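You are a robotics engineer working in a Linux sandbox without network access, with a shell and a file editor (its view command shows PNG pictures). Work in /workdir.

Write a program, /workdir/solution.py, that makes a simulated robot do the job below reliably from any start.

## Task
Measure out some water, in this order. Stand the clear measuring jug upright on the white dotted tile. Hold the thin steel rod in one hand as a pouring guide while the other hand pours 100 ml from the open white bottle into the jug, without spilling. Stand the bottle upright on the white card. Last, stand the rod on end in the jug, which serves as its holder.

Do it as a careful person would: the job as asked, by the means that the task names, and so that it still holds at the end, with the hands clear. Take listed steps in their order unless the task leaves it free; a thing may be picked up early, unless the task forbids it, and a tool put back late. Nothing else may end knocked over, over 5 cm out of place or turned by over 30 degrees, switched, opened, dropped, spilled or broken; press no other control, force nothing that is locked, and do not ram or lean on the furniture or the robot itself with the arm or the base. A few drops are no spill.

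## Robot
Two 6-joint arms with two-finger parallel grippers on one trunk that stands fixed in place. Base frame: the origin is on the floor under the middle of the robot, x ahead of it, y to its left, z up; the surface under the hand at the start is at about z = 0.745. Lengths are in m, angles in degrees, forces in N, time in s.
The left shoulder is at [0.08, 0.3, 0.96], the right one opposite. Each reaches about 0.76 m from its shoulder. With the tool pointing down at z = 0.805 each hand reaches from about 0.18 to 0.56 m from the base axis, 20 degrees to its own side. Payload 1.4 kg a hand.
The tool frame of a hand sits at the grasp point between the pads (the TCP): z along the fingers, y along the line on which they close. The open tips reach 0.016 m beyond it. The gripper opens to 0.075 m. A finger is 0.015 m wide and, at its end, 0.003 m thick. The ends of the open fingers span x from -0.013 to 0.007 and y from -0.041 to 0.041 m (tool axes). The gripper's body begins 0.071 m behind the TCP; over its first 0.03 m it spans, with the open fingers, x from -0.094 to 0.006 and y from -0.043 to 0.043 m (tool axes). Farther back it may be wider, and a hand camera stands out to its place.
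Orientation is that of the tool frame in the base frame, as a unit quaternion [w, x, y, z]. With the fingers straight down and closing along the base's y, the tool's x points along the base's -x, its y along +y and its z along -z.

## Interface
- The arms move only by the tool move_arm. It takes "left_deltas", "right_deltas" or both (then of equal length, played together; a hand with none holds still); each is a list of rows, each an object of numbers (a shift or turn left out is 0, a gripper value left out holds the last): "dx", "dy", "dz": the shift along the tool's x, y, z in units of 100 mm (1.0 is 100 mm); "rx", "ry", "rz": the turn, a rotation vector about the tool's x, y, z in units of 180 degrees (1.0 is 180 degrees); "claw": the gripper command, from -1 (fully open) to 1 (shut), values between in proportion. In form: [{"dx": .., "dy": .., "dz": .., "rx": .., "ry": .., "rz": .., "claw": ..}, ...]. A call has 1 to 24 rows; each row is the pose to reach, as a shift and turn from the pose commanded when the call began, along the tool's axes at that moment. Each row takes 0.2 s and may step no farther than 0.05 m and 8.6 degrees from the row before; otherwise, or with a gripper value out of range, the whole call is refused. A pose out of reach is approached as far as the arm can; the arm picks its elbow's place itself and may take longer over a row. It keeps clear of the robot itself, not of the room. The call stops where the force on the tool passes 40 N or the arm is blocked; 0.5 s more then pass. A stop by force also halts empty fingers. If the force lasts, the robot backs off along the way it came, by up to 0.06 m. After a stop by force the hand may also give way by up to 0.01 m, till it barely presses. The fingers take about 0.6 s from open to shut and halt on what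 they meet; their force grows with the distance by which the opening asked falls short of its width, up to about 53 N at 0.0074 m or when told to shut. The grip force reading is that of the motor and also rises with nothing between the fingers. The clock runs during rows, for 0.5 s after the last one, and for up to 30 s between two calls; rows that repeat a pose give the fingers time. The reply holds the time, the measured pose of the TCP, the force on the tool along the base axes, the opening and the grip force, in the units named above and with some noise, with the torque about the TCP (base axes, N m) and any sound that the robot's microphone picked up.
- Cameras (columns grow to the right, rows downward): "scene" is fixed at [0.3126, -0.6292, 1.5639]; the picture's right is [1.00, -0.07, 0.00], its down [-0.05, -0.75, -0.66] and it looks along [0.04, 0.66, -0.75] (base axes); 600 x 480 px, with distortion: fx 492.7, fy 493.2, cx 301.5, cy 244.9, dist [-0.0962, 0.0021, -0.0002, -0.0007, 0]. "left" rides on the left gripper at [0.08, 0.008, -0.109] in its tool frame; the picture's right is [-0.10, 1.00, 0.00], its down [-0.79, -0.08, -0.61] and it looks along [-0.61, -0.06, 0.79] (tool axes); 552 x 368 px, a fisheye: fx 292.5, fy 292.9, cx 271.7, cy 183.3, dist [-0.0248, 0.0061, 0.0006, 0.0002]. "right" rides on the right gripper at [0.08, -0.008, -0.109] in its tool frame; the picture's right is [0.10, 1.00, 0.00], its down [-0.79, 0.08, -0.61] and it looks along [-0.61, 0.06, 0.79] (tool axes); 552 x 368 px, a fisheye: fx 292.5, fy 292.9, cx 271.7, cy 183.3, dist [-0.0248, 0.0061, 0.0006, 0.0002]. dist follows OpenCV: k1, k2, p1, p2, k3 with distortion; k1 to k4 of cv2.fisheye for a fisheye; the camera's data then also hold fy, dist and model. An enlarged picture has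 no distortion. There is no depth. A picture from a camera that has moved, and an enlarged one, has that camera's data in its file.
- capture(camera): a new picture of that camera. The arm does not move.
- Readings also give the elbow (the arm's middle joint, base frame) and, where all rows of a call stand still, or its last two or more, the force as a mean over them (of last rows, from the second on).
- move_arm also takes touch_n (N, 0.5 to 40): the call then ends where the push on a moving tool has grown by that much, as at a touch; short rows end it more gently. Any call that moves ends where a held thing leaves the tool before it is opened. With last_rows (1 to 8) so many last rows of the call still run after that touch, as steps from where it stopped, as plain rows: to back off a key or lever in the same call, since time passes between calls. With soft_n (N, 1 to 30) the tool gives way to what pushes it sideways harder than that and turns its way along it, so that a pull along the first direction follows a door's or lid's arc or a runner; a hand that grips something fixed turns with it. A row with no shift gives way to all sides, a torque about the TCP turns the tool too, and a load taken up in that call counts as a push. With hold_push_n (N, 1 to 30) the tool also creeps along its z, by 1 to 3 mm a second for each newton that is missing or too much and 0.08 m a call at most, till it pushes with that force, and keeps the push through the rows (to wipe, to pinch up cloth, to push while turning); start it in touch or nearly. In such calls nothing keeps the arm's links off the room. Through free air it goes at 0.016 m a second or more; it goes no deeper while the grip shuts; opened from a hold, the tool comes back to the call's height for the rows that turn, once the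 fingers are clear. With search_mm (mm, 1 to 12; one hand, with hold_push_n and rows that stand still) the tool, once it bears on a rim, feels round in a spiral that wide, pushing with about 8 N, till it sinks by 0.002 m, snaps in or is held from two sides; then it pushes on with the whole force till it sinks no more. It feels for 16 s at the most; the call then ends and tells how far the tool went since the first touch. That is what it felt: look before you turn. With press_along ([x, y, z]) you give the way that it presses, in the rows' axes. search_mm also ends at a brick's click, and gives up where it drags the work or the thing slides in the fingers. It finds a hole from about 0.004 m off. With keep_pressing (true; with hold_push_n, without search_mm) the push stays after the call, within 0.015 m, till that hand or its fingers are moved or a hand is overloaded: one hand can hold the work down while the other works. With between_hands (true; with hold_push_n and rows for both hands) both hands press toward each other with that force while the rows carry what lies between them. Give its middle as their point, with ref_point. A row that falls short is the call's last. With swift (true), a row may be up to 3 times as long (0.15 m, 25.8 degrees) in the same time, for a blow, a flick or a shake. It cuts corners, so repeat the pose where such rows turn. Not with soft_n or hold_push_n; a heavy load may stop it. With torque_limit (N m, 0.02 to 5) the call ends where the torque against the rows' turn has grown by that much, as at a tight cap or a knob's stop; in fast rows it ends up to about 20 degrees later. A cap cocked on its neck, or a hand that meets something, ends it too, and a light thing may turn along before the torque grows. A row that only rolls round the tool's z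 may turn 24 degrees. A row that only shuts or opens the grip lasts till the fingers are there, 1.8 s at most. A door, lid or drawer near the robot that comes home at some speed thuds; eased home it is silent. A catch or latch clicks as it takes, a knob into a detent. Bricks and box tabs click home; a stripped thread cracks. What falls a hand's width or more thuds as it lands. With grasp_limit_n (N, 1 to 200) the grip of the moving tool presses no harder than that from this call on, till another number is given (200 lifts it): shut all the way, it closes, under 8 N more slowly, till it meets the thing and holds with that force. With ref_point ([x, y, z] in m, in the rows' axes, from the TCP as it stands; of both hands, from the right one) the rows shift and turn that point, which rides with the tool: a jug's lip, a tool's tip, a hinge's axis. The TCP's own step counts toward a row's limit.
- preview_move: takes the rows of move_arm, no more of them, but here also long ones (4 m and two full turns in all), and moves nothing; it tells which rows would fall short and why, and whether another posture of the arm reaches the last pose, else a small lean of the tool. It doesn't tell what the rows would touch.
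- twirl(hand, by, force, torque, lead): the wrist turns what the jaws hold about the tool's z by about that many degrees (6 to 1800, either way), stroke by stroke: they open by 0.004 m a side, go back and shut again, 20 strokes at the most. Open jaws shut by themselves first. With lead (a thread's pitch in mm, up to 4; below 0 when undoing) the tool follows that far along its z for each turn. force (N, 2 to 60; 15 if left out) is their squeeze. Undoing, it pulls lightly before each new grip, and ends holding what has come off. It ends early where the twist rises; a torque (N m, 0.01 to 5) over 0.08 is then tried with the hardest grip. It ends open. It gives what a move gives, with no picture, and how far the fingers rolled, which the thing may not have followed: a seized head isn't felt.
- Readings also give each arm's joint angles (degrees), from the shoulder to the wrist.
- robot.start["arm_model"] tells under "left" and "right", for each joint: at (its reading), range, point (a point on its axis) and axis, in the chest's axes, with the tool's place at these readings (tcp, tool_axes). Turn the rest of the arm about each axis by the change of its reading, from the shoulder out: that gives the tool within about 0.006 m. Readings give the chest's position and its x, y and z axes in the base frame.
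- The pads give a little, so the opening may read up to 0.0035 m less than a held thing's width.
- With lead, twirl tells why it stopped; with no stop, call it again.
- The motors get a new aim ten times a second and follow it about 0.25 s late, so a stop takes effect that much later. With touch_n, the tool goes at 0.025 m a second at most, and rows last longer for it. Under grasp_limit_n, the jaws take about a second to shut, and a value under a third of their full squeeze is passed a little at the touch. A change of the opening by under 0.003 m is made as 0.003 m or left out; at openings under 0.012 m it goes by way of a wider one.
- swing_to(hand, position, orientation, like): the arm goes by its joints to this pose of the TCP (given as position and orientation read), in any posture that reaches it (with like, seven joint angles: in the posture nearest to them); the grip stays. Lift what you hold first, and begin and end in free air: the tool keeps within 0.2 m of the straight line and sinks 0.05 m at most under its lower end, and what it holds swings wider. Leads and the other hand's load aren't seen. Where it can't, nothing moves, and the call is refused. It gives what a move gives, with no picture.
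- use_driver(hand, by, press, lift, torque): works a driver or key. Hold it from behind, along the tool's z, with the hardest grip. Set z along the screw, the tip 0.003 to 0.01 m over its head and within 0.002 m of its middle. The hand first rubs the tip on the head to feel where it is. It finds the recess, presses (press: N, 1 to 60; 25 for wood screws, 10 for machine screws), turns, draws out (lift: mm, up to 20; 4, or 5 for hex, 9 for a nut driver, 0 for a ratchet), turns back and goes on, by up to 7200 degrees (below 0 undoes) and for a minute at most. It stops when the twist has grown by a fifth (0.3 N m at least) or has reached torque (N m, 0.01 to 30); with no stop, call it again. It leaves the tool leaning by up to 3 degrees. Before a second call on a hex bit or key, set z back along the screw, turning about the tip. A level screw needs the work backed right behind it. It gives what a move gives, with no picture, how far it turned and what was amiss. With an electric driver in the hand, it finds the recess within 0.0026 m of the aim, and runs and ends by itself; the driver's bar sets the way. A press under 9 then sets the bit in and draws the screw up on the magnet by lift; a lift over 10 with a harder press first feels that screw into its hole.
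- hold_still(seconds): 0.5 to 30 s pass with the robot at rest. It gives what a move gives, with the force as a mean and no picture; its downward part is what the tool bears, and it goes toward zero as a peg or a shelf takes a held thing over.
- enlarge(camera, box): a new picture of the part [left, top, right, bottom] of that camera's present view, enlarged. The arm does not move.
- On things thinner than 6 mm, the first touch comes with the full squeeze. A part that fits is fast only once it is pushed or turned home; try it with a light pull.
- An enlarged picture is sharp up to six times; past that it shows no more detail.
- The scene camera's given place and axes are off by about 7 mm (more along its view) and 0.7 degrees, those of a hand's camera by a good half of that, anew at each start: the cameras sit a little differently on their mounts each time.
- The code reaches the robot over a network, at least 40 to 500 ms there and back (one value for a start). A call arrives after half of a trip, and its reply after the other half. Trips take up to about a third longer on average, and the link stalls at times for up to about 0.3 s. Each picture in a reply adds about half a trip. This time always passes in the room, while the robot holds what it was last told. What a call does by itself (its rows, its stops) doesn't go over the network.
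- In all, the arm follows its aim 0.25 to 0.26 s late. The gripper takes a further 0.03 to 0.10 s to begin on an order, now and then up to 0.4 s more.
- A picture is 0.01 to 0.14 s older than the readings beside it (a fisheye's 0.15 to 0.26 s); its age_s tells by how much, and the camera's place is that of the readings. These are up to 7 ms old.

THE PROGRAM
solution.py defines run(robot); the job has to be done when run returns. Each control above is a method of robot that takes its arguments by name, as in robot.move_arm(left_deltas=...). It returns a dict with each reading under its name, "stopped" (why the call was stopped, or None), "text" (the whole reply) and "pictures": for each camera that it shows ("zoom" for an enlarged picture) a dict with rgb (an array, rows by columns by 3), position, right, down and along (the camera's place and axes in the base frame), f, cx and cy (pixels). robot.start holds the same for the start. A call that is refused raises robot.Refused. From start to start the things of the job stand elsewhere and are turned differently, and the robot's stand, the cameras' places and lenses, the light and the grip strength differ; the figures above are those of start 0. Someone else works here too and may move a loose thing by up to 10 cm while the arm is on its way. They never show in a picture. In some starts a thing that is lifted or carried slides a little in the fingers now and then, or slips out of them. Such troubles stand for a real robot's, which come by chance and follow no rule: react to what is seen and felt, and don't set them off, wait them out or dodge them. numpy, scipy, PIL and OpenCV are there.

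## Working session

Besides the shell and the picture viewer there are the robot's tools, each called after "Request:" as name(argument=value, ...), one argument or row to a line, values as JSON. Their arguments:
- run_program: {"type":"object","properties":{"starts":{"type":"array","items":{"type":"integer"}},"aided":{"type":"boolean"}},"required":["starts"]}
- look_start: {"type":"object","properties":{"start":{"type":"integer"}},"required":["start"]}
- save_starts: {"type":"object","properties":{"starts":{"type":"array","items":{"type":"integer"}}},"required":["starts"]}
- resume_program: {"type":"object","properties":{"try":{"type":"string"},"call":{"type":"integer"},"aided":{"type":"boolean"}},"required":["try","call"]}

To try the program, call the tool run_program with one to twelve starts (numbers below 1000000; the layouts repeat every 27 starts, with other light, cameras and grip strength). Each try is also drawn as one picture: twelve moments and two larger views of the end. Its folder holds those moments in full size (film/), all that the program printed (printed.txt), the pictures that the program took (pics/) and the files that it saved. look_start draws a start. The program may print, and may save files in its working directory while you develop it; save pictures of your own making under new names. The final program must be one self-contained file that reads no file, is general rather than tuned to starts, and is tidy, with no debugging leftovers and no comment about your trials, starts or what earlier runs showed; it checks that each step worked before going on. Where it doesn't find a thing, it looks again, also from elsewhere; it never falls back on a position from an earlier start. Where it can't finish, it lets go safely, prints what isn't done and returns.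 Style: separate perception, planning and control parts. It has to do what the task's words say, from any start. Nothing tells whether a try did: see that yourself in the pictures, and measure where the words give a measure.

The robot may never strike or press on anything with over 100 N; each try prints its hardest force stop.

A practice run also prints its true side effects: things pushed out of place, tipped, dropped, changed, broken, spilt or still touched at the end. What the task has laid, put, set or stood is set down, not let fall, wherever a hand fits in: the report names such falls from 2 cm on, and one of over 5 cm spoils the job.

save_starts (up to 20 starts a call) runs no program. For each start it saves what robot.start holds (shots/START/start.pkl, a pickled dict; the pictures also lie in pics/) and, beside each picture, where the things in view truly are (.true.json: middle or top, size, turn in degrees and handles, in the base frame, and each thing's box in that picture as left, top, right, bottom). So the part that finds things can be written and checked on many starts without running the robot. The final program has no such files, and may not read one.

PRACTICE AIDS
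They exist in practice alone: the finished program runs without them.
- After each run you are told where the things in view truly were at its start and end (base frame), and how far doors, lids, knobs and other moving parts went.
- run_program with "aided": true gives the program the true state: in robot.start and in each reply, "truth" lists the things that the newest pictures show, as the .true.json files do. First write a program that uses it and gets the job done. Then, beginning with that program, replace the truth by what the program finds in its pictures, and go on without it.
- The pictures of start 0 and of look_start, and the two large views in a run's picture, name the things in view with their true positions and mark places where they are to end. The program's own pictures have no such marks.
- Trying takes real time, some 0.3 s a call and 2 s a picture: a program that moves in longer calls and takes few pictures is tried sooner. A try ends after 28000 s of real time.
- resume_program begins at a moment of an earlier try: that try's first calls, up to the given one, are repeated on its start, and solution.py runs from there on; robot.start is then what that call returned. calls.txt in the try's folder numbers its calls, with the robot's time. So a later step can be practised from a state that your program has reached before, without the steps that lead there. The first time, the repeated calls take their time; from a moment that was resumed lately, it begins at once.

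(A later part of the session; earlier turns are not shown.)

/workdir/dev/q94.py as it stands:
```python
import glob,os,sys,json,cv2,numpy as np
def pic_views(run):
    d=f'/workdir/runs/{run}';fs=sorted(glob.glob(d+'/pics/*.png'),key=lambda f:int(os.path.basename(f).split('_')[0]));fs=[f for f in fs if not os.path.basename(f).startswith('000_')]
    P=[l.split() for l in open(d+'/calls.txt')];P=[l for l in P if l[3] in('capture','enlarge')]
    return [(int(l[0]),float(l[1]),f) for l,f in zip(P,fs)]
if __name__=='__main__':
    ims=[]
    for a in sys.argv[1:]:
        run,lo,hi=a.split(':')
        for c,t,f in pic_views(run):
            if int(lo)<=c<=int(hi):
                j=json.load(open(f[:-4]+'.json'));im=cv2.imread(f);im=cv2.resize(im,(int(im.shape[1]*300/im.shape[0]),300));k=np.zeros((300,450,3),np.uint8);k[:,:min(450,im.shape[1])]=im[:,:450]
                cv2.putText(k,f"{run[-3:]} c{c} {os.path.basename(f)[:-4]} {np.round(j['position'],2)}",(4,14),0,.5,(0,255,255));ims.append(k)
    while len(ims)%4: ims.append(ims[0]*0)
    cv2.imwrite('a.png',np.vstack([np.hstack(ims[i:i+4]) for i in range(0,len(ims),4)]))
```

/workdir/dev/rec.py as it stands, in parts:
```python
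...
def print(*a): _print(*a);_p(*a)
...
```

```bash
cd /workdir/dev; for f in q95.py q96.py q97.py q97b.py; do echo "## $f"; cat $f | cut -c1-260; done; cat ../src/38_water.py | sed -n 1,60p
```

```text
## q95.py
from pics import *
V=pic_views('044_start252')
for c,t,f in V:
    if c in (97,98):
        v=view(f,'right',.075)
        v.index=c;im=bgr(v)
        J=shift([.648,-.09,BENCH])@turn(Z,rad(-78))@shift([-.0143,0,0])
        dots(im,v,np.vstack([ring(J[:3,3],.05,60),ring(J[:3,3]+JUG_HEIGHT*UP,JUG_RIM,60)]))
        C=shift([.514,-.217,BENCH])@turn(Z,rad(96));dots(im,v,apply(C,np.array([[a*CARD_HALF[0],b*CARD_HALF[1],0] for a in(-1,1) for b in(-1,1)])),(0,255,0))
        if c==97: cv2.imwrite('a.png',cv2.resize(im,None,fx=2,fy=2))
## q96.py
from plan4 import *
def pourable(sc,yaw,verbose=False):
    sc=Scene(sc.bench_edge,dict(sc.poses));sc.poses['jug']=shift(sc.place('tile'))@turn(Z,yaw);sc.poses.pop('rod',None)
    S=sp('right',sc,['bottle']);Ts=bottle_grasps(S,sc['bottle'],sc.place('card'));bp=sc.poses.pop('bottle');dots=apply(sc.dots(),TILE_DOTS);dots=dots[norm(dots-sc.place('jug'))<.04];out=[]
    for T in Ts[:3]:
        P=guided_pours(sp('left',sc,[],False),sp('right',sc,[],False),sc['jug'],inverse(T)@bp,ROD_IN_LINE,dots);n=0
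        for pour,b2,G in P[:3]:
            S=loaded(sp('right',sc,[],False),'bottle',b2).with_obstacles(arm_ob('left',backed(G,ROD_ENTRY),.011,'rod',ROD_IN_LINE))
            n+=bool(S.level_way(raised(T,CARRY),pour.bottle(0.)@inverse(b2)))
        out.append(f'{len(P)}/{n}'+(f'@{np.degrees(P[0][0].bearing):.0f}' if P else ''))
    return out
if __name__=='__main__':
    sc=scene_of(5);print(sc.place('tile'),sc.place('bottle'),sc.bench_edge)
    for y in (-45,-20,0,-70,-100,-130,180): print(y,pourable(sc,rad(y)),flush=True)
## q97.py
from ed import sub
sub('40_planning.py','''def connect(start, goal, stops, free):''','''def leeway(scene):
    """Obstacles that take in every place to which someone may have moved the jug or the bottle unseen."""
    return [post(scene.place(name), norm(BALLS[name][:, :2]).max() + 0.13, scene.place(name)[2] + HEIGHTS[name])
            for name in ("jug", "bottle") if name in scene.poses]


def connect(start, goal, stops, free):''')
sub('54_cell.py','''        spaces = [self.airspace(arm, high)]
        if arm.held:
            spaces.insert(0, spaces[0].with_obstacles(brink(self.scene.bench_edge)))
        routes = (space.route(arm.joints, posture, margin) for margin in (0.035, 0.02, 0.008) for space in spaces)
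        return next(filter(None, routes), None)
''','''        space, wary = self.airspace(arm, high), leeway(self.scene)
        brinks = [[brink(self.scene.bench_edge)], []] if arm.held else [[]]
        routes = (space.with_obstacles(*care, *edge).route(arm.joints, posture, margin)
                  for care, margin in ((wary, 0.035), (wary, 0.02), ([], 0.035), ([], 0.02), ([], 0.008))
                  for edge in brinks)
        return next(filter(None, routes), None)
''')
sub('54_cell.py','''        postures = self.airspace(arm, high).viewpoints(target, radius, distances, rad(elevations))
        if len(postures):
''','''        space = self.airspace(arm, high)
        postures = space.viewpoints(target, radius, distances, rad(elevations))
        if len(postures):
            aloof = space.with_obstacles(*leeway(self.scene)).clearance(postures) >= 0.03
            postures = postures[aloof] if aloof.sum() >= 5 else postures
''')
sub('44_moves.py','''def resting_poses(space, name, in_hand, start, target):''','''def handle_in_way(yaw, margin=0.0):
    """Whether the handle of a jug turned like this is on the side from which the bottle has to pour."""
    return np.cos(yaw + rad(52)) > math.cos(rad(28) + margin)


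def resting_poses(space, name, in_hand, start, target):''')
sub('44_moves.py','''    # The jug's handle is to point away from where the bottle will pour.
    wish = np.minimum(3 * np.cos(yaws - rad(90)), 0.5) if name == "jug" else 0
    scores = liking(room, wish - norm(difference(tools, start)[0]), 0.02)
''','''    wish = -norm(difference(tools, start)[0])
    if name == "jug":  # its handle is to point away from where the bottle will pour
        wish += np.minimum(3 * np.cos(yaws - rad(90)), 0.5)
        room = np.where(handle_in_way(yaws, rad(15)), 0, room)
    scores = liking(room, wish, 0.02)
''')
sub('60_task.py','''            raise Trouble("the jug does not stand in the middle of the tile")
''','''            raise Trouble("the jug does not stand in the middle of the tile")
        if handle_in_way(yaw_of(self.scene["jug"])):
            raise Trouble("the jug's handle is where the bottle has to pour")
''')
## q97b.py
from ed import sub
sub('44_moves.py','''    wish = -norm(difference(tools, start)[0])
    if name == "jug":  # its handle is to point away from where the bottle will pour
        wish += np.minimum(3 * np.cos(yaws - rad(90)), 0.5)
        room = np.where(handle_in_way(yaws, rad(15)), 0, room)
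    scores = liking(room, wish, 0.02)
''','''    # The jug's handle is to point away from where the bottle will pour.
    wish = np.minimum(3 * np.cos(yaws - rad(90)), 0.5) if name == "jug" else 0
    last_resort = (name == "jug") & handle_in_way(yaws, rad(15))
    scores = liking(room, wish - norm(difference(tools, start)[0]), 0.02) * np.where(last_resort, 0.1, 1)
''')
sub('44_moves.py','"jug": (0.03, 0.045)','"jug": (0.03, 0.062)')
sub('40_planning.py','''def leeway(scene):
    """Obstacles that take in every place to which someone may have moved the jug or the bottle unseen."""
    return [post(scene.place(name), norm(BALLS[name][:, :2]).max() + 0.13, scene.place(name)[2] + HEIGHTS[name])
            for name in ("jug", "bottle") if name in scene.poses]
''','''def leeway(scene):
    """Obstacles that take in every place to which someone may have moved the jug or the bottle unseen."""
    reach = {name: (norm(BALLS[name][:, :2]) + BALLS[name][:, 3]).max() + NUDGE for name in ("jug", "bottle")}
    return [post(scene.place(name), reach[name], scene.place(name)[2] + HEIGHTS[name])
            for name in reach if name in scene.poses]
''')
sub('40_planning.py','''(-0.085, 0.018, -0.053, 0.011)]
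''','''(-0.085, 0.018, -0.053, 0.011)]
NUDGE = 0.1  # someone else may move a loose thing this far
''')
# ======================================================================================
# Perception: the water
# ======================================================================================

WATER_INDEX = 1.333
DRIFT = 0.001  # the gauge may wander by this much, whereas the least portion of water raises the level more
BORDER_STEP, PATCH_STEP, PATCH_REACH = 0.00015, 0.0004, 0.004
PATCH = sheet(np.eye(4), PATCH_REACH, PATCH_STEP)
CREEP_SIZES = [0.003] * 3 + [0.00016, 0.00016, 0.0002]  # turns and shifts that the arm's readings may miss


def jug_volume(depth):
    """Millilitres that the jug holds at this depth."""
    return 1e6 * math.pi * depth * (0.0481 + 0.0355 * depth) ** 2


def seen_through_water(points, eye, depth):
    """Where on their own level the points seem to lie when a sheet of water covers them."""
    out, height = points[..., :2] - eye[:2], eye[2] - points[..., 2:]
    slope = norm(out)[..., None] / height
    for _ in range(3):
        stretch = height / (height - depth + depth / np.sqrt(WATER_INDEX ** 2 + (WATER_INDEX ** 2 - 1) * slope ** 2))
        slope = stretch * norm(out)[..., None] / height
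    return np.concatenate([eye[:2] + stretch * out, points[..., 2:]], -1)


def creep_modes(points, eye):
    """How points seem to move on their own level as the camera turns about each axis, and shifts along each."""
    rays = (points - eye)[..., None, :]
    moves = np.concatenate(np.broadcast_arrays(np.cross(np.eye(3), rays), np.eye(3)), -2)
    return np.swapaxes(moves - rays * moves[..., 2:] / rays[..., 2:], -1, -2)


def robust_solution(rows, seen, doubts, guess, leeway):
    """Solve doubtful linear equations, some of them quite wrong, for values near a guess. Also returns the misfits."""
    rest = 0.0
    for _ in range(8):
        weight = 1 / np.hypot(doubts, 0.7 * rest)
        weighted = np.vstack([rows * weight[:, None], np.diag(1 / leeway)])
        values = np.linalg.lstsq(weighted, np.r_[seen * weight, guess / leeway], rcond=None)[0]
        rest = seen - rows @ values
    return values, rest


def tile_border():
    """Points round short pieces of the tile's border, as (piece, across, along, xyz), and which way each faces."""
    side, place = grid(rad([0, 90, 180, 270]), np.arange(-0.045, 0.046, 0.005))
    across, along = np.meshgrid(np.arange(-12, 13) * BORDER_STEP, np.arange(-16, 17, 2) * BORDER_STEP, indexing="ij")
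    outward = heading(side)[:, None, None]
    points = (TILE_HALF + across[..., None]) * outward
    return TILE_MIDDLE + points + (place[:, None, None] + along)[..., None] * np.cross(UP, outward), heading(side)


def border_shifts(now, first):
    """How far outward the pieces of the border have moved between two pictures of them, and how doubtful that is."""
    now, first = now.mean(2), first.mean(2)
    slope = np.gradient((now + first) / 2, BORDER_STEP, axis=1)
    terms = np.stack(np.broadcast_arrays(-slope, first, 1.0, np.arange(first.shape[1])), -1)
    solver = np.linalg.pinv(terms)
    values = solver @ (now - first)[..., None]
```

```bash
cd /workdir/dev; cat pics.py | cut -c1-250; ls -t *.py | head -30; grep -l -i "waterline\|jug_volume\|0.0135\|ring(" q8*.py q9*.py; cat q92.py q93.py | cut -c1-260
```

```text
from lib import *
import json
def pic_views(run,gap=.066):
    d=f'/workdir/runs/{run}';fs=sorted(glob.glob(d+'/pics/*.png'),key=lambda f:int(os.path.basename(f).split('_')[0]));fs=[f for f in fs if not os.path.basename(f).startswith('000_')]
    P=[l.split() for l in open(d+'/calls.txt')];P=[l for l in P if l[3] in('capture','enlarge')]
    return [(int(l[0]),float(l[1]),f) for l,f in zip(P,fs)]
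_m=pickle.load(open('/workdir/runs/036_start109/views.pkl','rb'));MOUNT={r['hand']:r['mount'] for r in _m}
def view(f,hand,gap,model=None):
    p=json.load(open(f[:-4]+'.json'));p['rgb']=cv2.imread(f)[:,:,::-1].copy()
    return View(p,model or ArmModel(hand,MOUNT[hand]),gap)
def set_mounts(start):
    s=pickle.load(open(f'/workdir/shots/{start}/start.pkl','rb'))
    for h in SIDES:
        P=shift(s[h+'_position']);P[:3,:3]=Rotation.from_quat(np.roll(s[h+'_orientation'],-1)).as_matrix();MOUNT[h]=inverse(P)@camera_pose(s['pictures'][h])
final_v4.py
q100.py
e94.py
q101.py
e93.py
q99.py
q97b.py
q98.py
q97.py
q96.py
q95.py
q94.py
final_v3.py
q93.py
q92.py
q91.py
q90.py
rec.py
e92.py
q82.py
pics.py
q81.py
e91.py
e90.py
q80.py
final_v1.py
m1.py
q75.py
q74.py
q73.py
q93.py
q95.py
import pickle,cv2,numpy as np,sys
L=pickle.load(open('/workdir/runs/040_start235/views.pkl','rb'))
ims=[]
for i in (162,172,182,192,202,208,216,297):
    im=cv2.imdecode(L[i]['picture']['png'],1)[:,:,::-1].copy();im=cv2.resize(im,(450,int(450*im.shape[0]/im.shape[1])))
    cv2.putText(im,str(i),(4,16),0,.6,(0,255,255));ims.append(im)
cv2.imwrite('a.png',np.vstack([np.hstack(ims[:4]),np.hstack(ims[4:])]))
from lib import *
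from scipy.optimize import brentq
L=pickle.load(open('/workdir/runs/040_start235/views.pkl','rb'))
def view(i):
    r=L[i];m=ArmModel(r['hand'],r['mount']);m.set_errors(r['errors']);p=dict(r['picture']);p['rgb']=cv2.imdecode(p['png'],1);return View(p,m,r['gap'])
sc=Scene();sc.poses.update(L[297]['scene']);sc.bench_edge=L[297]['edge']
g=WaterGauge([view(i) for i in range(128,133)],sc,0.0)
jug=g.dots@inverse(sc.dots())@sc['jug']
# the waterline: strongest change of colour (blue-green against grey) along rays from the jug's axis
def edge(v,d):
    R=np.arange(.040,.058,.0001);A=np.radians(np.arange(0,360,4))
    P=apply(jug,np.stack([np.outer(np.cos(A),R),np.outer(np.sin(A),R),np.full((len(A),len(R)),d)],-1))
    im=v.rgb.astype(np.float32);c=blur(np.log(im[...,2]+5)-np.log(im[...,0]+5),2)
    s=sample(c,v.project(P));gr=-np.gradient(s,axis=1);k=gr.argmax(1)
    return A,R[k],gr.max(1)
out=[]
for i,ml in ((208,22),(212,41),(216,62),(260,84),(297,98)):
    v=view(i);g.measure(v)
    A,r,q=edge(v,0.003);P=apply(jug,np.c_[np.cos(A)*r,np.sin(A)*r,np.full(len(A),.003)])
    away=unit((jug[:3,3]-v.eye)*[1,1,0]);far=(unit((P-jug[:3,3])*[1,1,0])@away>.9)
    if i==208: r0=r;h=v.eye[2]-jug[2,3];s=norm((P[far]-v.eye)[:,:2]).mean()/h
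    cm=creep_modes(apply(inverse(g.dots),P[far]),apply(inverse(g.dots),v.eye))@g.creep
    rad_=unit(apply(inverse(g.dots),P[far])*[1,1,0]-apply(inverse(g.dots),jug[:3,3])*[1,1,0])
    cr=(cm*rad_).sum(1).mean()
    if i==208: c0=cr
    dd=(np.median((r-r0)[far])-(cr-c0))/(s+.071)
    print(i,'gauge',ml,'waterline rise mm',round(dd*1e3,1),'-> ml',round(jug_volume(.003+dd)),'slope',s.round(2))
```

```bash
cd /workdir/dev; export OMP_NUM_THREADS=1; python - <<'EOF'
from q94 import *
V=pic_views('045_start259')
print(len(V))
print(' '.join(f"{c}:{t:.0f}{os.path.basename(f).split('_')[1][0]}" for c,t,f in V if t>560))
EOF
```

```text
305
300:562r 301:562z 303:566r 304:567z 306:570r 307:571z 311:584r 313:587r 321:599r 324:610l 326:612l 331:620r 341:637r 342:638l 344:640l 346:642l 348:644z 349:644z 350:644z 351:645z 352:645z 353:647r 358:659z 359:660r 364:672z 365:672r 370:683z 371:684r 376:694z 377:695r 382:706z 383:706r 388:717z 389:718r 391:719r 392:720r 398:733r 400:740l 402:741l 404:743l 409:750r 418:766r 419:767l 420:768z 421:768z 422:768z 423:769z 424:769z 425:772r 430:784z 431:784r 436:795z 437:796r 439:797r 444:808z 445:809r 450:819z 451:820r 456:830z 457:831r 462:841z 463:842r 468:853z 469:853r 474:864z 475:864r 480:875z 481:875r 486:886z 487:886r 492:897z 494:900z 496:904z 497:904r 502:915z 504:918z 506:922z 507:922r 509:924r 511:926r 517:937z 519:941z 521:944z 522:945r 527:955z 529:959z 531:962z 532:963r 534:965r 538:972z 540:975z 542:979z 543:980r 547:986z 549:990z 551:993z 552:994r 554:996r 556:998r 561:1006z 563:1009z 565:1013z 567:1016z 568:1017r 570:1019r 572:1021r 577:1029z 579:1033z 581:1036z 582:1037r 586:1044z 588:1048z 590:1051z 591:1052r 595:1059z 597:1063z 599:1066z 600:1067r 604:1074z 606:1078z 608:1081z 609:1082r 613:1089z 615:1092z 617:1096z 618:1097r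 622:1104z 624:1107z 626:1110z 634:1128r 649:1160r 650:1161z 652:1166r 653:1166z 655:1170r 656:1170z 658:1174r 659:1175z 661:1180r 662:1180z 664:1184r 665:1184z 672:1199r 673:1200z 675:1204r 676:1204z 678:1207r 679:1208z 681:1213r 682:1213z 684:1217r 685:1218z 687:1221r 688:1221z 690:1224r 691:1225z 693:1229r 694:1229z 698:1237r 700:1240r 702:1248r 703:1248z 705:1253r 706:1253z 719:1279r 721:1282r 732:1305r 733:1306z 736:1313r 737:1313z 739:1316r 740:1317z 742:1322r 743:1322z 746:1330r 747:1331z 749:1336r 750:1337z 753:1345r 754:1345z 758:1360r 759:1360z 763:1378r 764:1378z 767:1390l 782:1418l 783:1418z 785:1422l 786:1423z 790:1434r 791:1434z 793:1439r 794:1440z
```

```bash
cd /workdir/dev; export OMP_NUM_THREADS=1; python q94.py 045_start259:352:353 045_start259:388:392 045_start259:418:418 045_start259:424:425 045_start259:496:497 045_start259:567:568 045_start259:617:618 045_start259:626:634
```

```text
(no output)
```

View /workdir/dev/a.png

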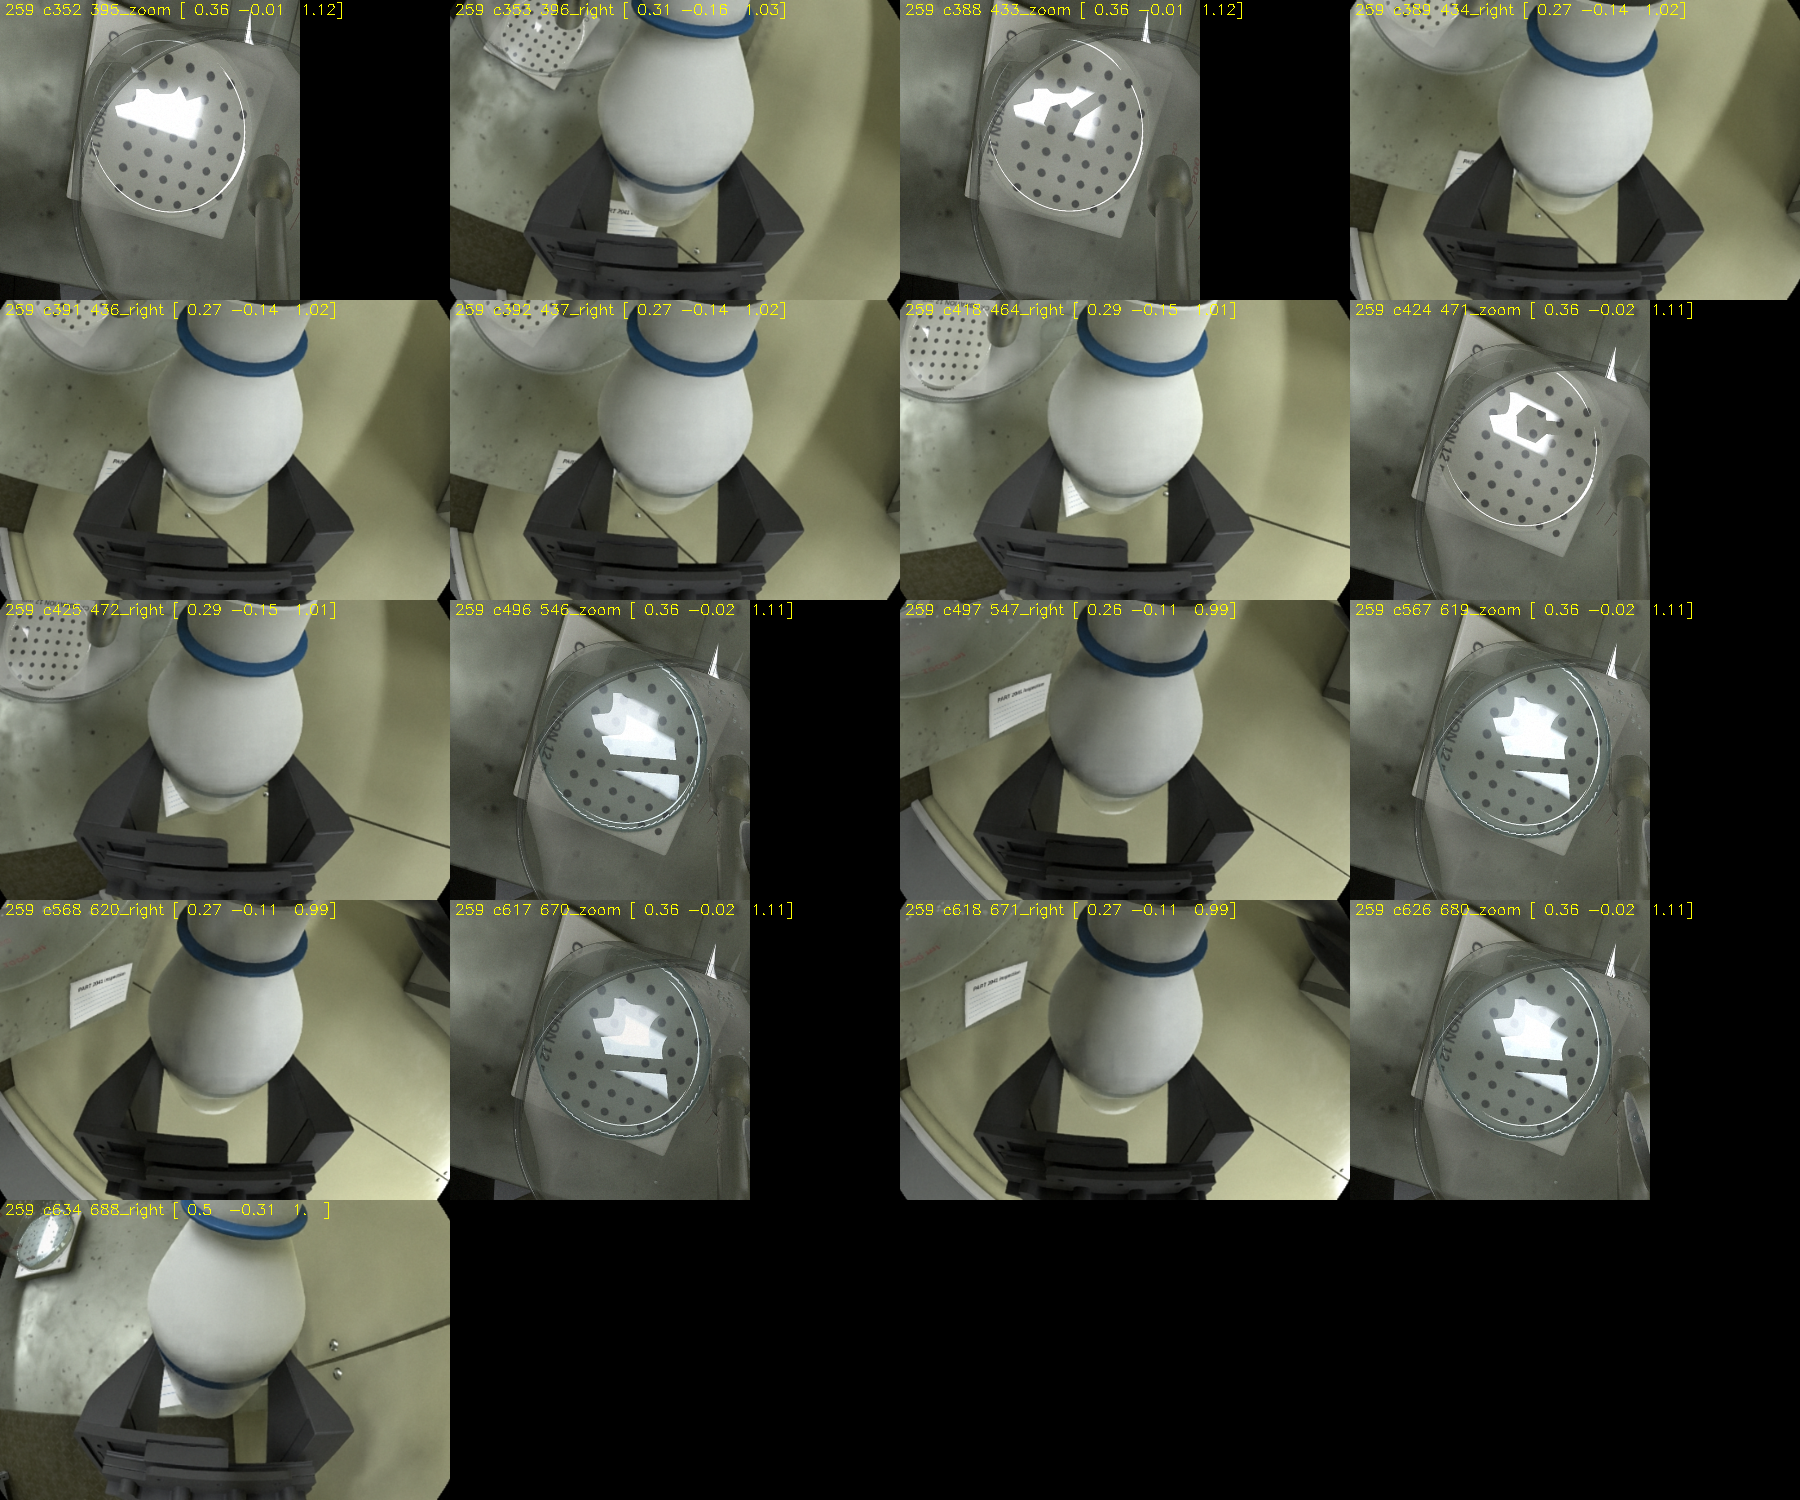

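Request:
run_program(
  starts=[260,261,262,263,264,265,266,267],
)

```text
start 260: the program ran to its end; ended at 1146 s after 590 calls; force stops 0; side effects: none; picture: runs/046_start260/film.png
truly, at the start (base frame, m): measuring jug middle [0.631, 0.007, 0.817], turned 166.0 degrees; calibration tile middle [0.418, -0.125, 0.753], turned -36.0 degrees; extension bar middle [0.422, 0.126, 0.754], turned 87.0 degrees; water bottle middle [0.374, -0.287, 0.841], turned -43.0 degrees; index card middle [0.555, -0.164, 0.746], turned 112.0 degrees; bottle cap middle [0.63, 0.27, 0.753], turned 0.0 degrees
truly, at the end (base frame, m): measuring jug middle [0.409, -0.123, 0.833], turned 164.0 degrees; calibration tile middle [0.418, -0.125, 0.753], turned -36.0 degrees; extension bar middle [0.397, -0.107, 0.84], turned 134.0 degrees; water bottle middle [0.557, -0.161, 0.841], turned 6.0 degrees; index card middle [0.557, -0.162, 0.746], turned 112.0 degrees; bottle cap middle [0.63, 0.27, 0.753], turned 0.0 degrees
truly, parts that move: right wall cupboard door turns from 0 (shut) to 108 (open) degrees: 0 at the start, 0 to 0 on the way, 0 at the end
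Trouble in pouring the water along the rod: the rod is no longer where it was.
Trouble in pouring the water along the rod: the bottle has slid in the fingers.
The jug holds about 98 ml.

start 261: the program ran to its end; ended at 1007 s after 545 calls; force stops 0; side effects: none; picture: runs/046_start261/film.png
truly, at the start (base frame, m): measuring jug middle [0.642, 0.103, 0.817], turned -83.0 degrees; calibration tile middle [0.446, 0.018, 0.753], turned -65.0 degrees; extension bar middle [0.369, 0.185, 0.754], turned -48.0 degrees; water bottle middle [0.372, -0.163, 0.839], turned 174.0 degrees; index card middle [0.585, -0.157, 0.746], turned 149.0 degrees; bottle cap middle [0.63, 0.37, 0.753], turned 0.0 degrees
truly, at the end (base frame, m): measuring jug middle [0.458, 0.014, 0.833], turned -1.0 degrees; calibration tile middle [0.446, 0.018, 0.753], turned -65.0 degrees; extension bar middle [0.424, 0.034, 0.838], turned 130.0 degrees; water bottle middle [0.583, -0.16, 0.841], turned -153.0 degrees; index card middle [0.587, -0.155, 0.746], turned 149.0 degrees; bottle cap middle [0.63, 0.37, 0.753], turned 0.0 degrees
truly, parts that move: right wall cupboard door turns from 0 (shut) to 108 (open) degrees: 0 at the start, 0 to 0 on the way, 0 at the end
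The jug holds about 101 ml.

start 262: the program ran to its end; ended at 954 s after 528 calls; force stops 0; side effects: none; picture: runs/046_start262/film.png
truly, at the start (base frame, m): measuring jug middle [0.576, 0.16, 0.817], turned 47.0 degrees; calibration tile middle [0.336, 0.039, 0.753], turned -101.0 degrees; extension bar middle [0.345, 0.227, 0.754], turned 108.0 degrees; water bottle middle [0.41, -0.242, 0.839], turned -99.0 degrees; index card middle [0.519, -0.206, 0.746], turned 3.0 degrees; bottle cap middle [0.58, 0.32, 0.753], turned 0.0 degrees
truly, at the end (base frame, m): measuring jug middle [0.339, 0.049, 0.833], turned 61.0 degrees; calibration tile middle [0.336, 0.039, 0.753], turned -101.0 degrees; extension bar middle [0.3, 0.031, 0.84], turned -175.0 degrees; water bottle middle [0.523, -0.207, 0.841], turned -52.0 degrees; index card middle [0.519, -0.205, 0.746], turned 3.0 degrees; bottle cap middle [0.58, 0.32, 0.753], turned 0.0 degrees
truly, parts that move: right wall cupboard door turns from 0 (shut) to 108 (open) degrees: 0 at the start, 0 to 0 on the way, 0 at the end
The jug holds about 98 ml.

start 263: the program ran to its end; ended at 1009 s after 570 calls; force stops 0; side effects: none; picture: runs/046_start263/film.png
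truly, at the start (base frame, m): measuring jug middle [0.521, 0.211, 0.817], turned -119.0 degrees; calibration tile middle [0.345, 0.05, 0.753], turned 14.0 degrees; extension bar middle [0.283, 0.216, 0.754], turned -106.0 degrees; water bottle middle [0.289, -0.167, 0.839], turned -117.0 degrees; index card middle [0.521, -0.034, 0.746], turned 40.0 degrees; bottle cap middle [0.53, 0.37, 0.753], turned 0.0 degrees
truly, at the end (base frame, m): measuring jug middle [0.334, 0.051, 0.833], turned 175.0 degrees; calibration tile middle [0.345, 0.05, 0.753], turned 14.0 degrees; extension bar middle [0.321, 0.065, 0.84], turned 147.0 degrees; water bottle middle [0.524, -0.03, 0.841], turned -111.0 degrees; index card middle [0.523, -0.031, 0.746], turned 40.0 degrees; bottle cap middle [0.53, 0.37, 0.753], turned 0.0 degrees
truly, parts that move: right wall cupboard door turns from 0 (shut) to 108 (open) degrees: 0 at the start, 0 to 0 on the way, 0 at the end; left wall cupboard door turns from 0 (shut) to 108 (open) degrees: 0 at the start, 0 to 0 on the way, 0 at the end
The jug holds about 99 ml.

start 264: the program ran to its end; ended at 1004 s after 577 calls; force stops 0; side effects: none; picture: runs/046_start264/film.png
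truly, at the start (base frame, m): measuring jug middle [0.608, 0.089, 0.817], turned -48.0 degrees; calibration tile middle [0.475, -0.135, 0.753], turned 113.0 degrees; extension bar middle [0.459, 0.247, 0.754], turned 80.0 degrees; water bottle middle [0.5, -0.282, 0.839], turned -161.0 degrees; index card middle [0.656, -0.222, 0.746], turned -47.0 degrees; bottle cap middle [0.63, 0.27, 0.753], turned 0.0 degrees
truly, at the end (base frame, m): measuring jug middle [0.485, -0.136, 0.833], turned 14.0 degrees; calibration tile middle [0.475, -0.135, 0.753], turned 113.0 degrees; extension bar middle [0.448, -0.119, 0.838], turned 138.0 degrees; water bottle middle [0.653, -0.238, 0.841], turned 174.0 degrees; index card middle [0.655, -0.221, 0.746], turned -47.0 degrees; bottle cap middle [0.63, 0.27, 0.753], turned 0.0 degrees
truly, parts that move: right wall cupboard door turns from 0 (shut) to 108 (open) degrees: 0 at the start, 0 to 0 on the way, 0 at the end
The jug holds about 101 ml.

start 265: the program ran to its end; ended at 1024 s after 601 calls; force stops 0; side effects: none; picture: runs/046_start265/film.png
truly, at the start (base frame, m): measuring jug middle [0.568, -0.014, 0.817], turned -2.0 degrees; calibration tile middle [0.388, 0.106, 0.753], turned -79.0 degrees; extension bar middle [0.403, 0.274, 0.754], turned 71.0 degrees; water bottle middle [0.317, -0.229, 0.839], turned -28.0 degrees; index card middle [0.494, -0.184, 0.746], turned -16.0 degrees; bottle cap middle [0.58, 0.32, 0.753], turned 0.0 degrees
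truly, at the end (base frame, m): measuring jug middle [0.407, 0.103, 0.833], turned 6.0 degrees; calibration tile middle [0.388, 0.106, 0.753], turned -79.0 degrees; extension bar middle [0.377, 0.125, 0.837], turned 130.0 degrees; water bottle middle [0.497, -0.182, 0.841], turned 0.0 degrees; index card middle [0.494, -0.184, 0.746], turned -16.0 degrees; bottle cap middle [0.58, 0.32, 0.753], turned 0.0 degrees
truly, parts that move: right wall cupboard door turns from 0 (shut) to 108 (open) degrees: 0 at the start, 0 to 0 on the way, 0 at the end; left wall cupboard door turns from 0 (shut) to 108 (open) degrees: 0 at the start, 0 to 0 on the way, 0 at the end
Trouble in pouring the water along the rod: there is no way to pour.
The jug holds about 99 ml.

start 266: the program ran to its end; ended at 1057 s after 587 calls; force stops 0; side effects: none; picture: runs/046_start266/film.png
truly, at the start (base frame, m): measuring jug middle [0.572, 0.152, 0.817], turned 56.0 degrees; calibration tile middle [0.313, -0.031, 0.753], turned -26.0 degrees; extension bar middle [0.4, 0.129, 0.754], turned 101.0 degrees; water bottle middle [0.473, -0.157, 0.839], turned -72.0 degrees; index card middle [0.608, -0.14, 0.746], turned 82.0 degrees; bottle cap middle [0.58, 0.32, 0.753], turned 0.0 degrees
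truly, at the end (base frame, m): measuring jug middle [0.329, -0.035, 0.833], turned 0.0 degrees; calibration tile middle [0.313, -0.031, 0.753], turned -26.0 degrees; extension bar middle [0.302, -0.004, 0.84], turned 115.0 degrees; water bottle middle [0.607, -0.146, 0.841], turned -49.0 degrees; index card middle [0.61, -0.139, 0.746], turned 81.0 degrees; bottle cap middle [0.58, 0.32, 0.753], turned 0.0 degrees
truly, parts that move: right wall cupboard door turns from 0 (shut) to 108 (open) degrees: 0 at the start, 0 to 0 on the way, 0 at the end
The jug holds about 99 ml.

start 267: the program ran to its end; ended at 1096 s after 544 calls; force stops 0; side effects: none; picture: runs/046_start267/film.png
truly, at the start (base frame, m): measuring jug middle [0.589, 0.099, 0.817], turned 24.0 degrees; calibration tile middle [0.411, 0.034, 0.753], turned -73.0 degrees; extension bar middle [0.505, 0.294, 0.754], turned -35.0 degrees; water bottle middle [0.371, -0.109, 0.839], turned 139.0 degrees; index card middle [0.62, -0.084, 0.746], turned -137.0 degrees; bottle cap middle [0.63, 0.32, 0.753], turned 0.0 degrees
truly, at the end (base frame, m): measuring jug middle [0.427, 0.035, 0.833], turned 20.0 degrees; calibration tile middle [0.411, 0.034, 0.753], turned -73.0 degrees; extension bar middle [0.383, 0.02, 0.838], turned -156.0 degrees; water bottle middle [0.619, -0.087, 0.841], turned 98.0 degrees; index card middle [0.617, -0.083, 0.746], turned -137.0 degrees; bottle cap middle [0.63, 0.32, 0.753], turned 0.0 degrees
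truly, parts that move: right wall cupboard door turns from 0 (shut) to 108 (open) degrees: 0 at the start, 0 to 0 on the way, 0 at the end
Trouble in standing the jug on the tile: the jug has slid in the fingers.
Trouble in pouring the water along the rod: the rod is no longer where it was.
The jug holds about 99 ml.
```

```bash
cd /workdir/dev; export OMP_NUM_THREADS=1; python - <<'EOF'
import cv2,numpy as np,glob
ims=[]
for r in [f'045_start{s}' for s in (252,248,255,256,257,258)]+[f'046_start{s}' for s in range(260,268)]:
    im=cv2.imread(f'/workdir/runs/{r}/film.png');fs=sorted(glob.glob(f'/workdir/runs/{r}/film/*'))
    from q94 import pic_views
    V=[v for v in pic_views(r) if 'zoom' in v[2]]
    k=cv2.resize(cv2.imread(V[-1][2]),(360,360));cv2.putText(k,r[-3:],(4,18),0,.7,(0,255,255),2);ims.append(k)
while len(ims)%5: ims.append(ims[0]*0)
cv2.imwrite('a.png',np.vstack([np.hstack(ims[i:i+5]) for i in range(0,len(ims),5)]))
print(fs)
EOF
```

```text
['/workdir/runs/046_start267/film/00_0s.png', '/workdir/runs/046_start267/film/01_35s.png', '/workdir/runs/046_start267/film/02_73s.png', '/workdir/runs/046_start267/film/03_112s.png', '/workdir/runs/046_start267/film/04_173s.png', '/workdir/runs/046_start267/film/05_246s.png', '/workdir/runs/046_start267/film/06_344s.png', '/workdir/runs/046_start267/film/07_481s.png', '/workdir/runs/046_start267/film/08_701s.png', '/workdir/runs/046_start267/film/09_821s.png', '/workdir/runs/046_start267/film/10_960s.png', '/workdir/runs/046_start267/film/11_1096s.png']
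```

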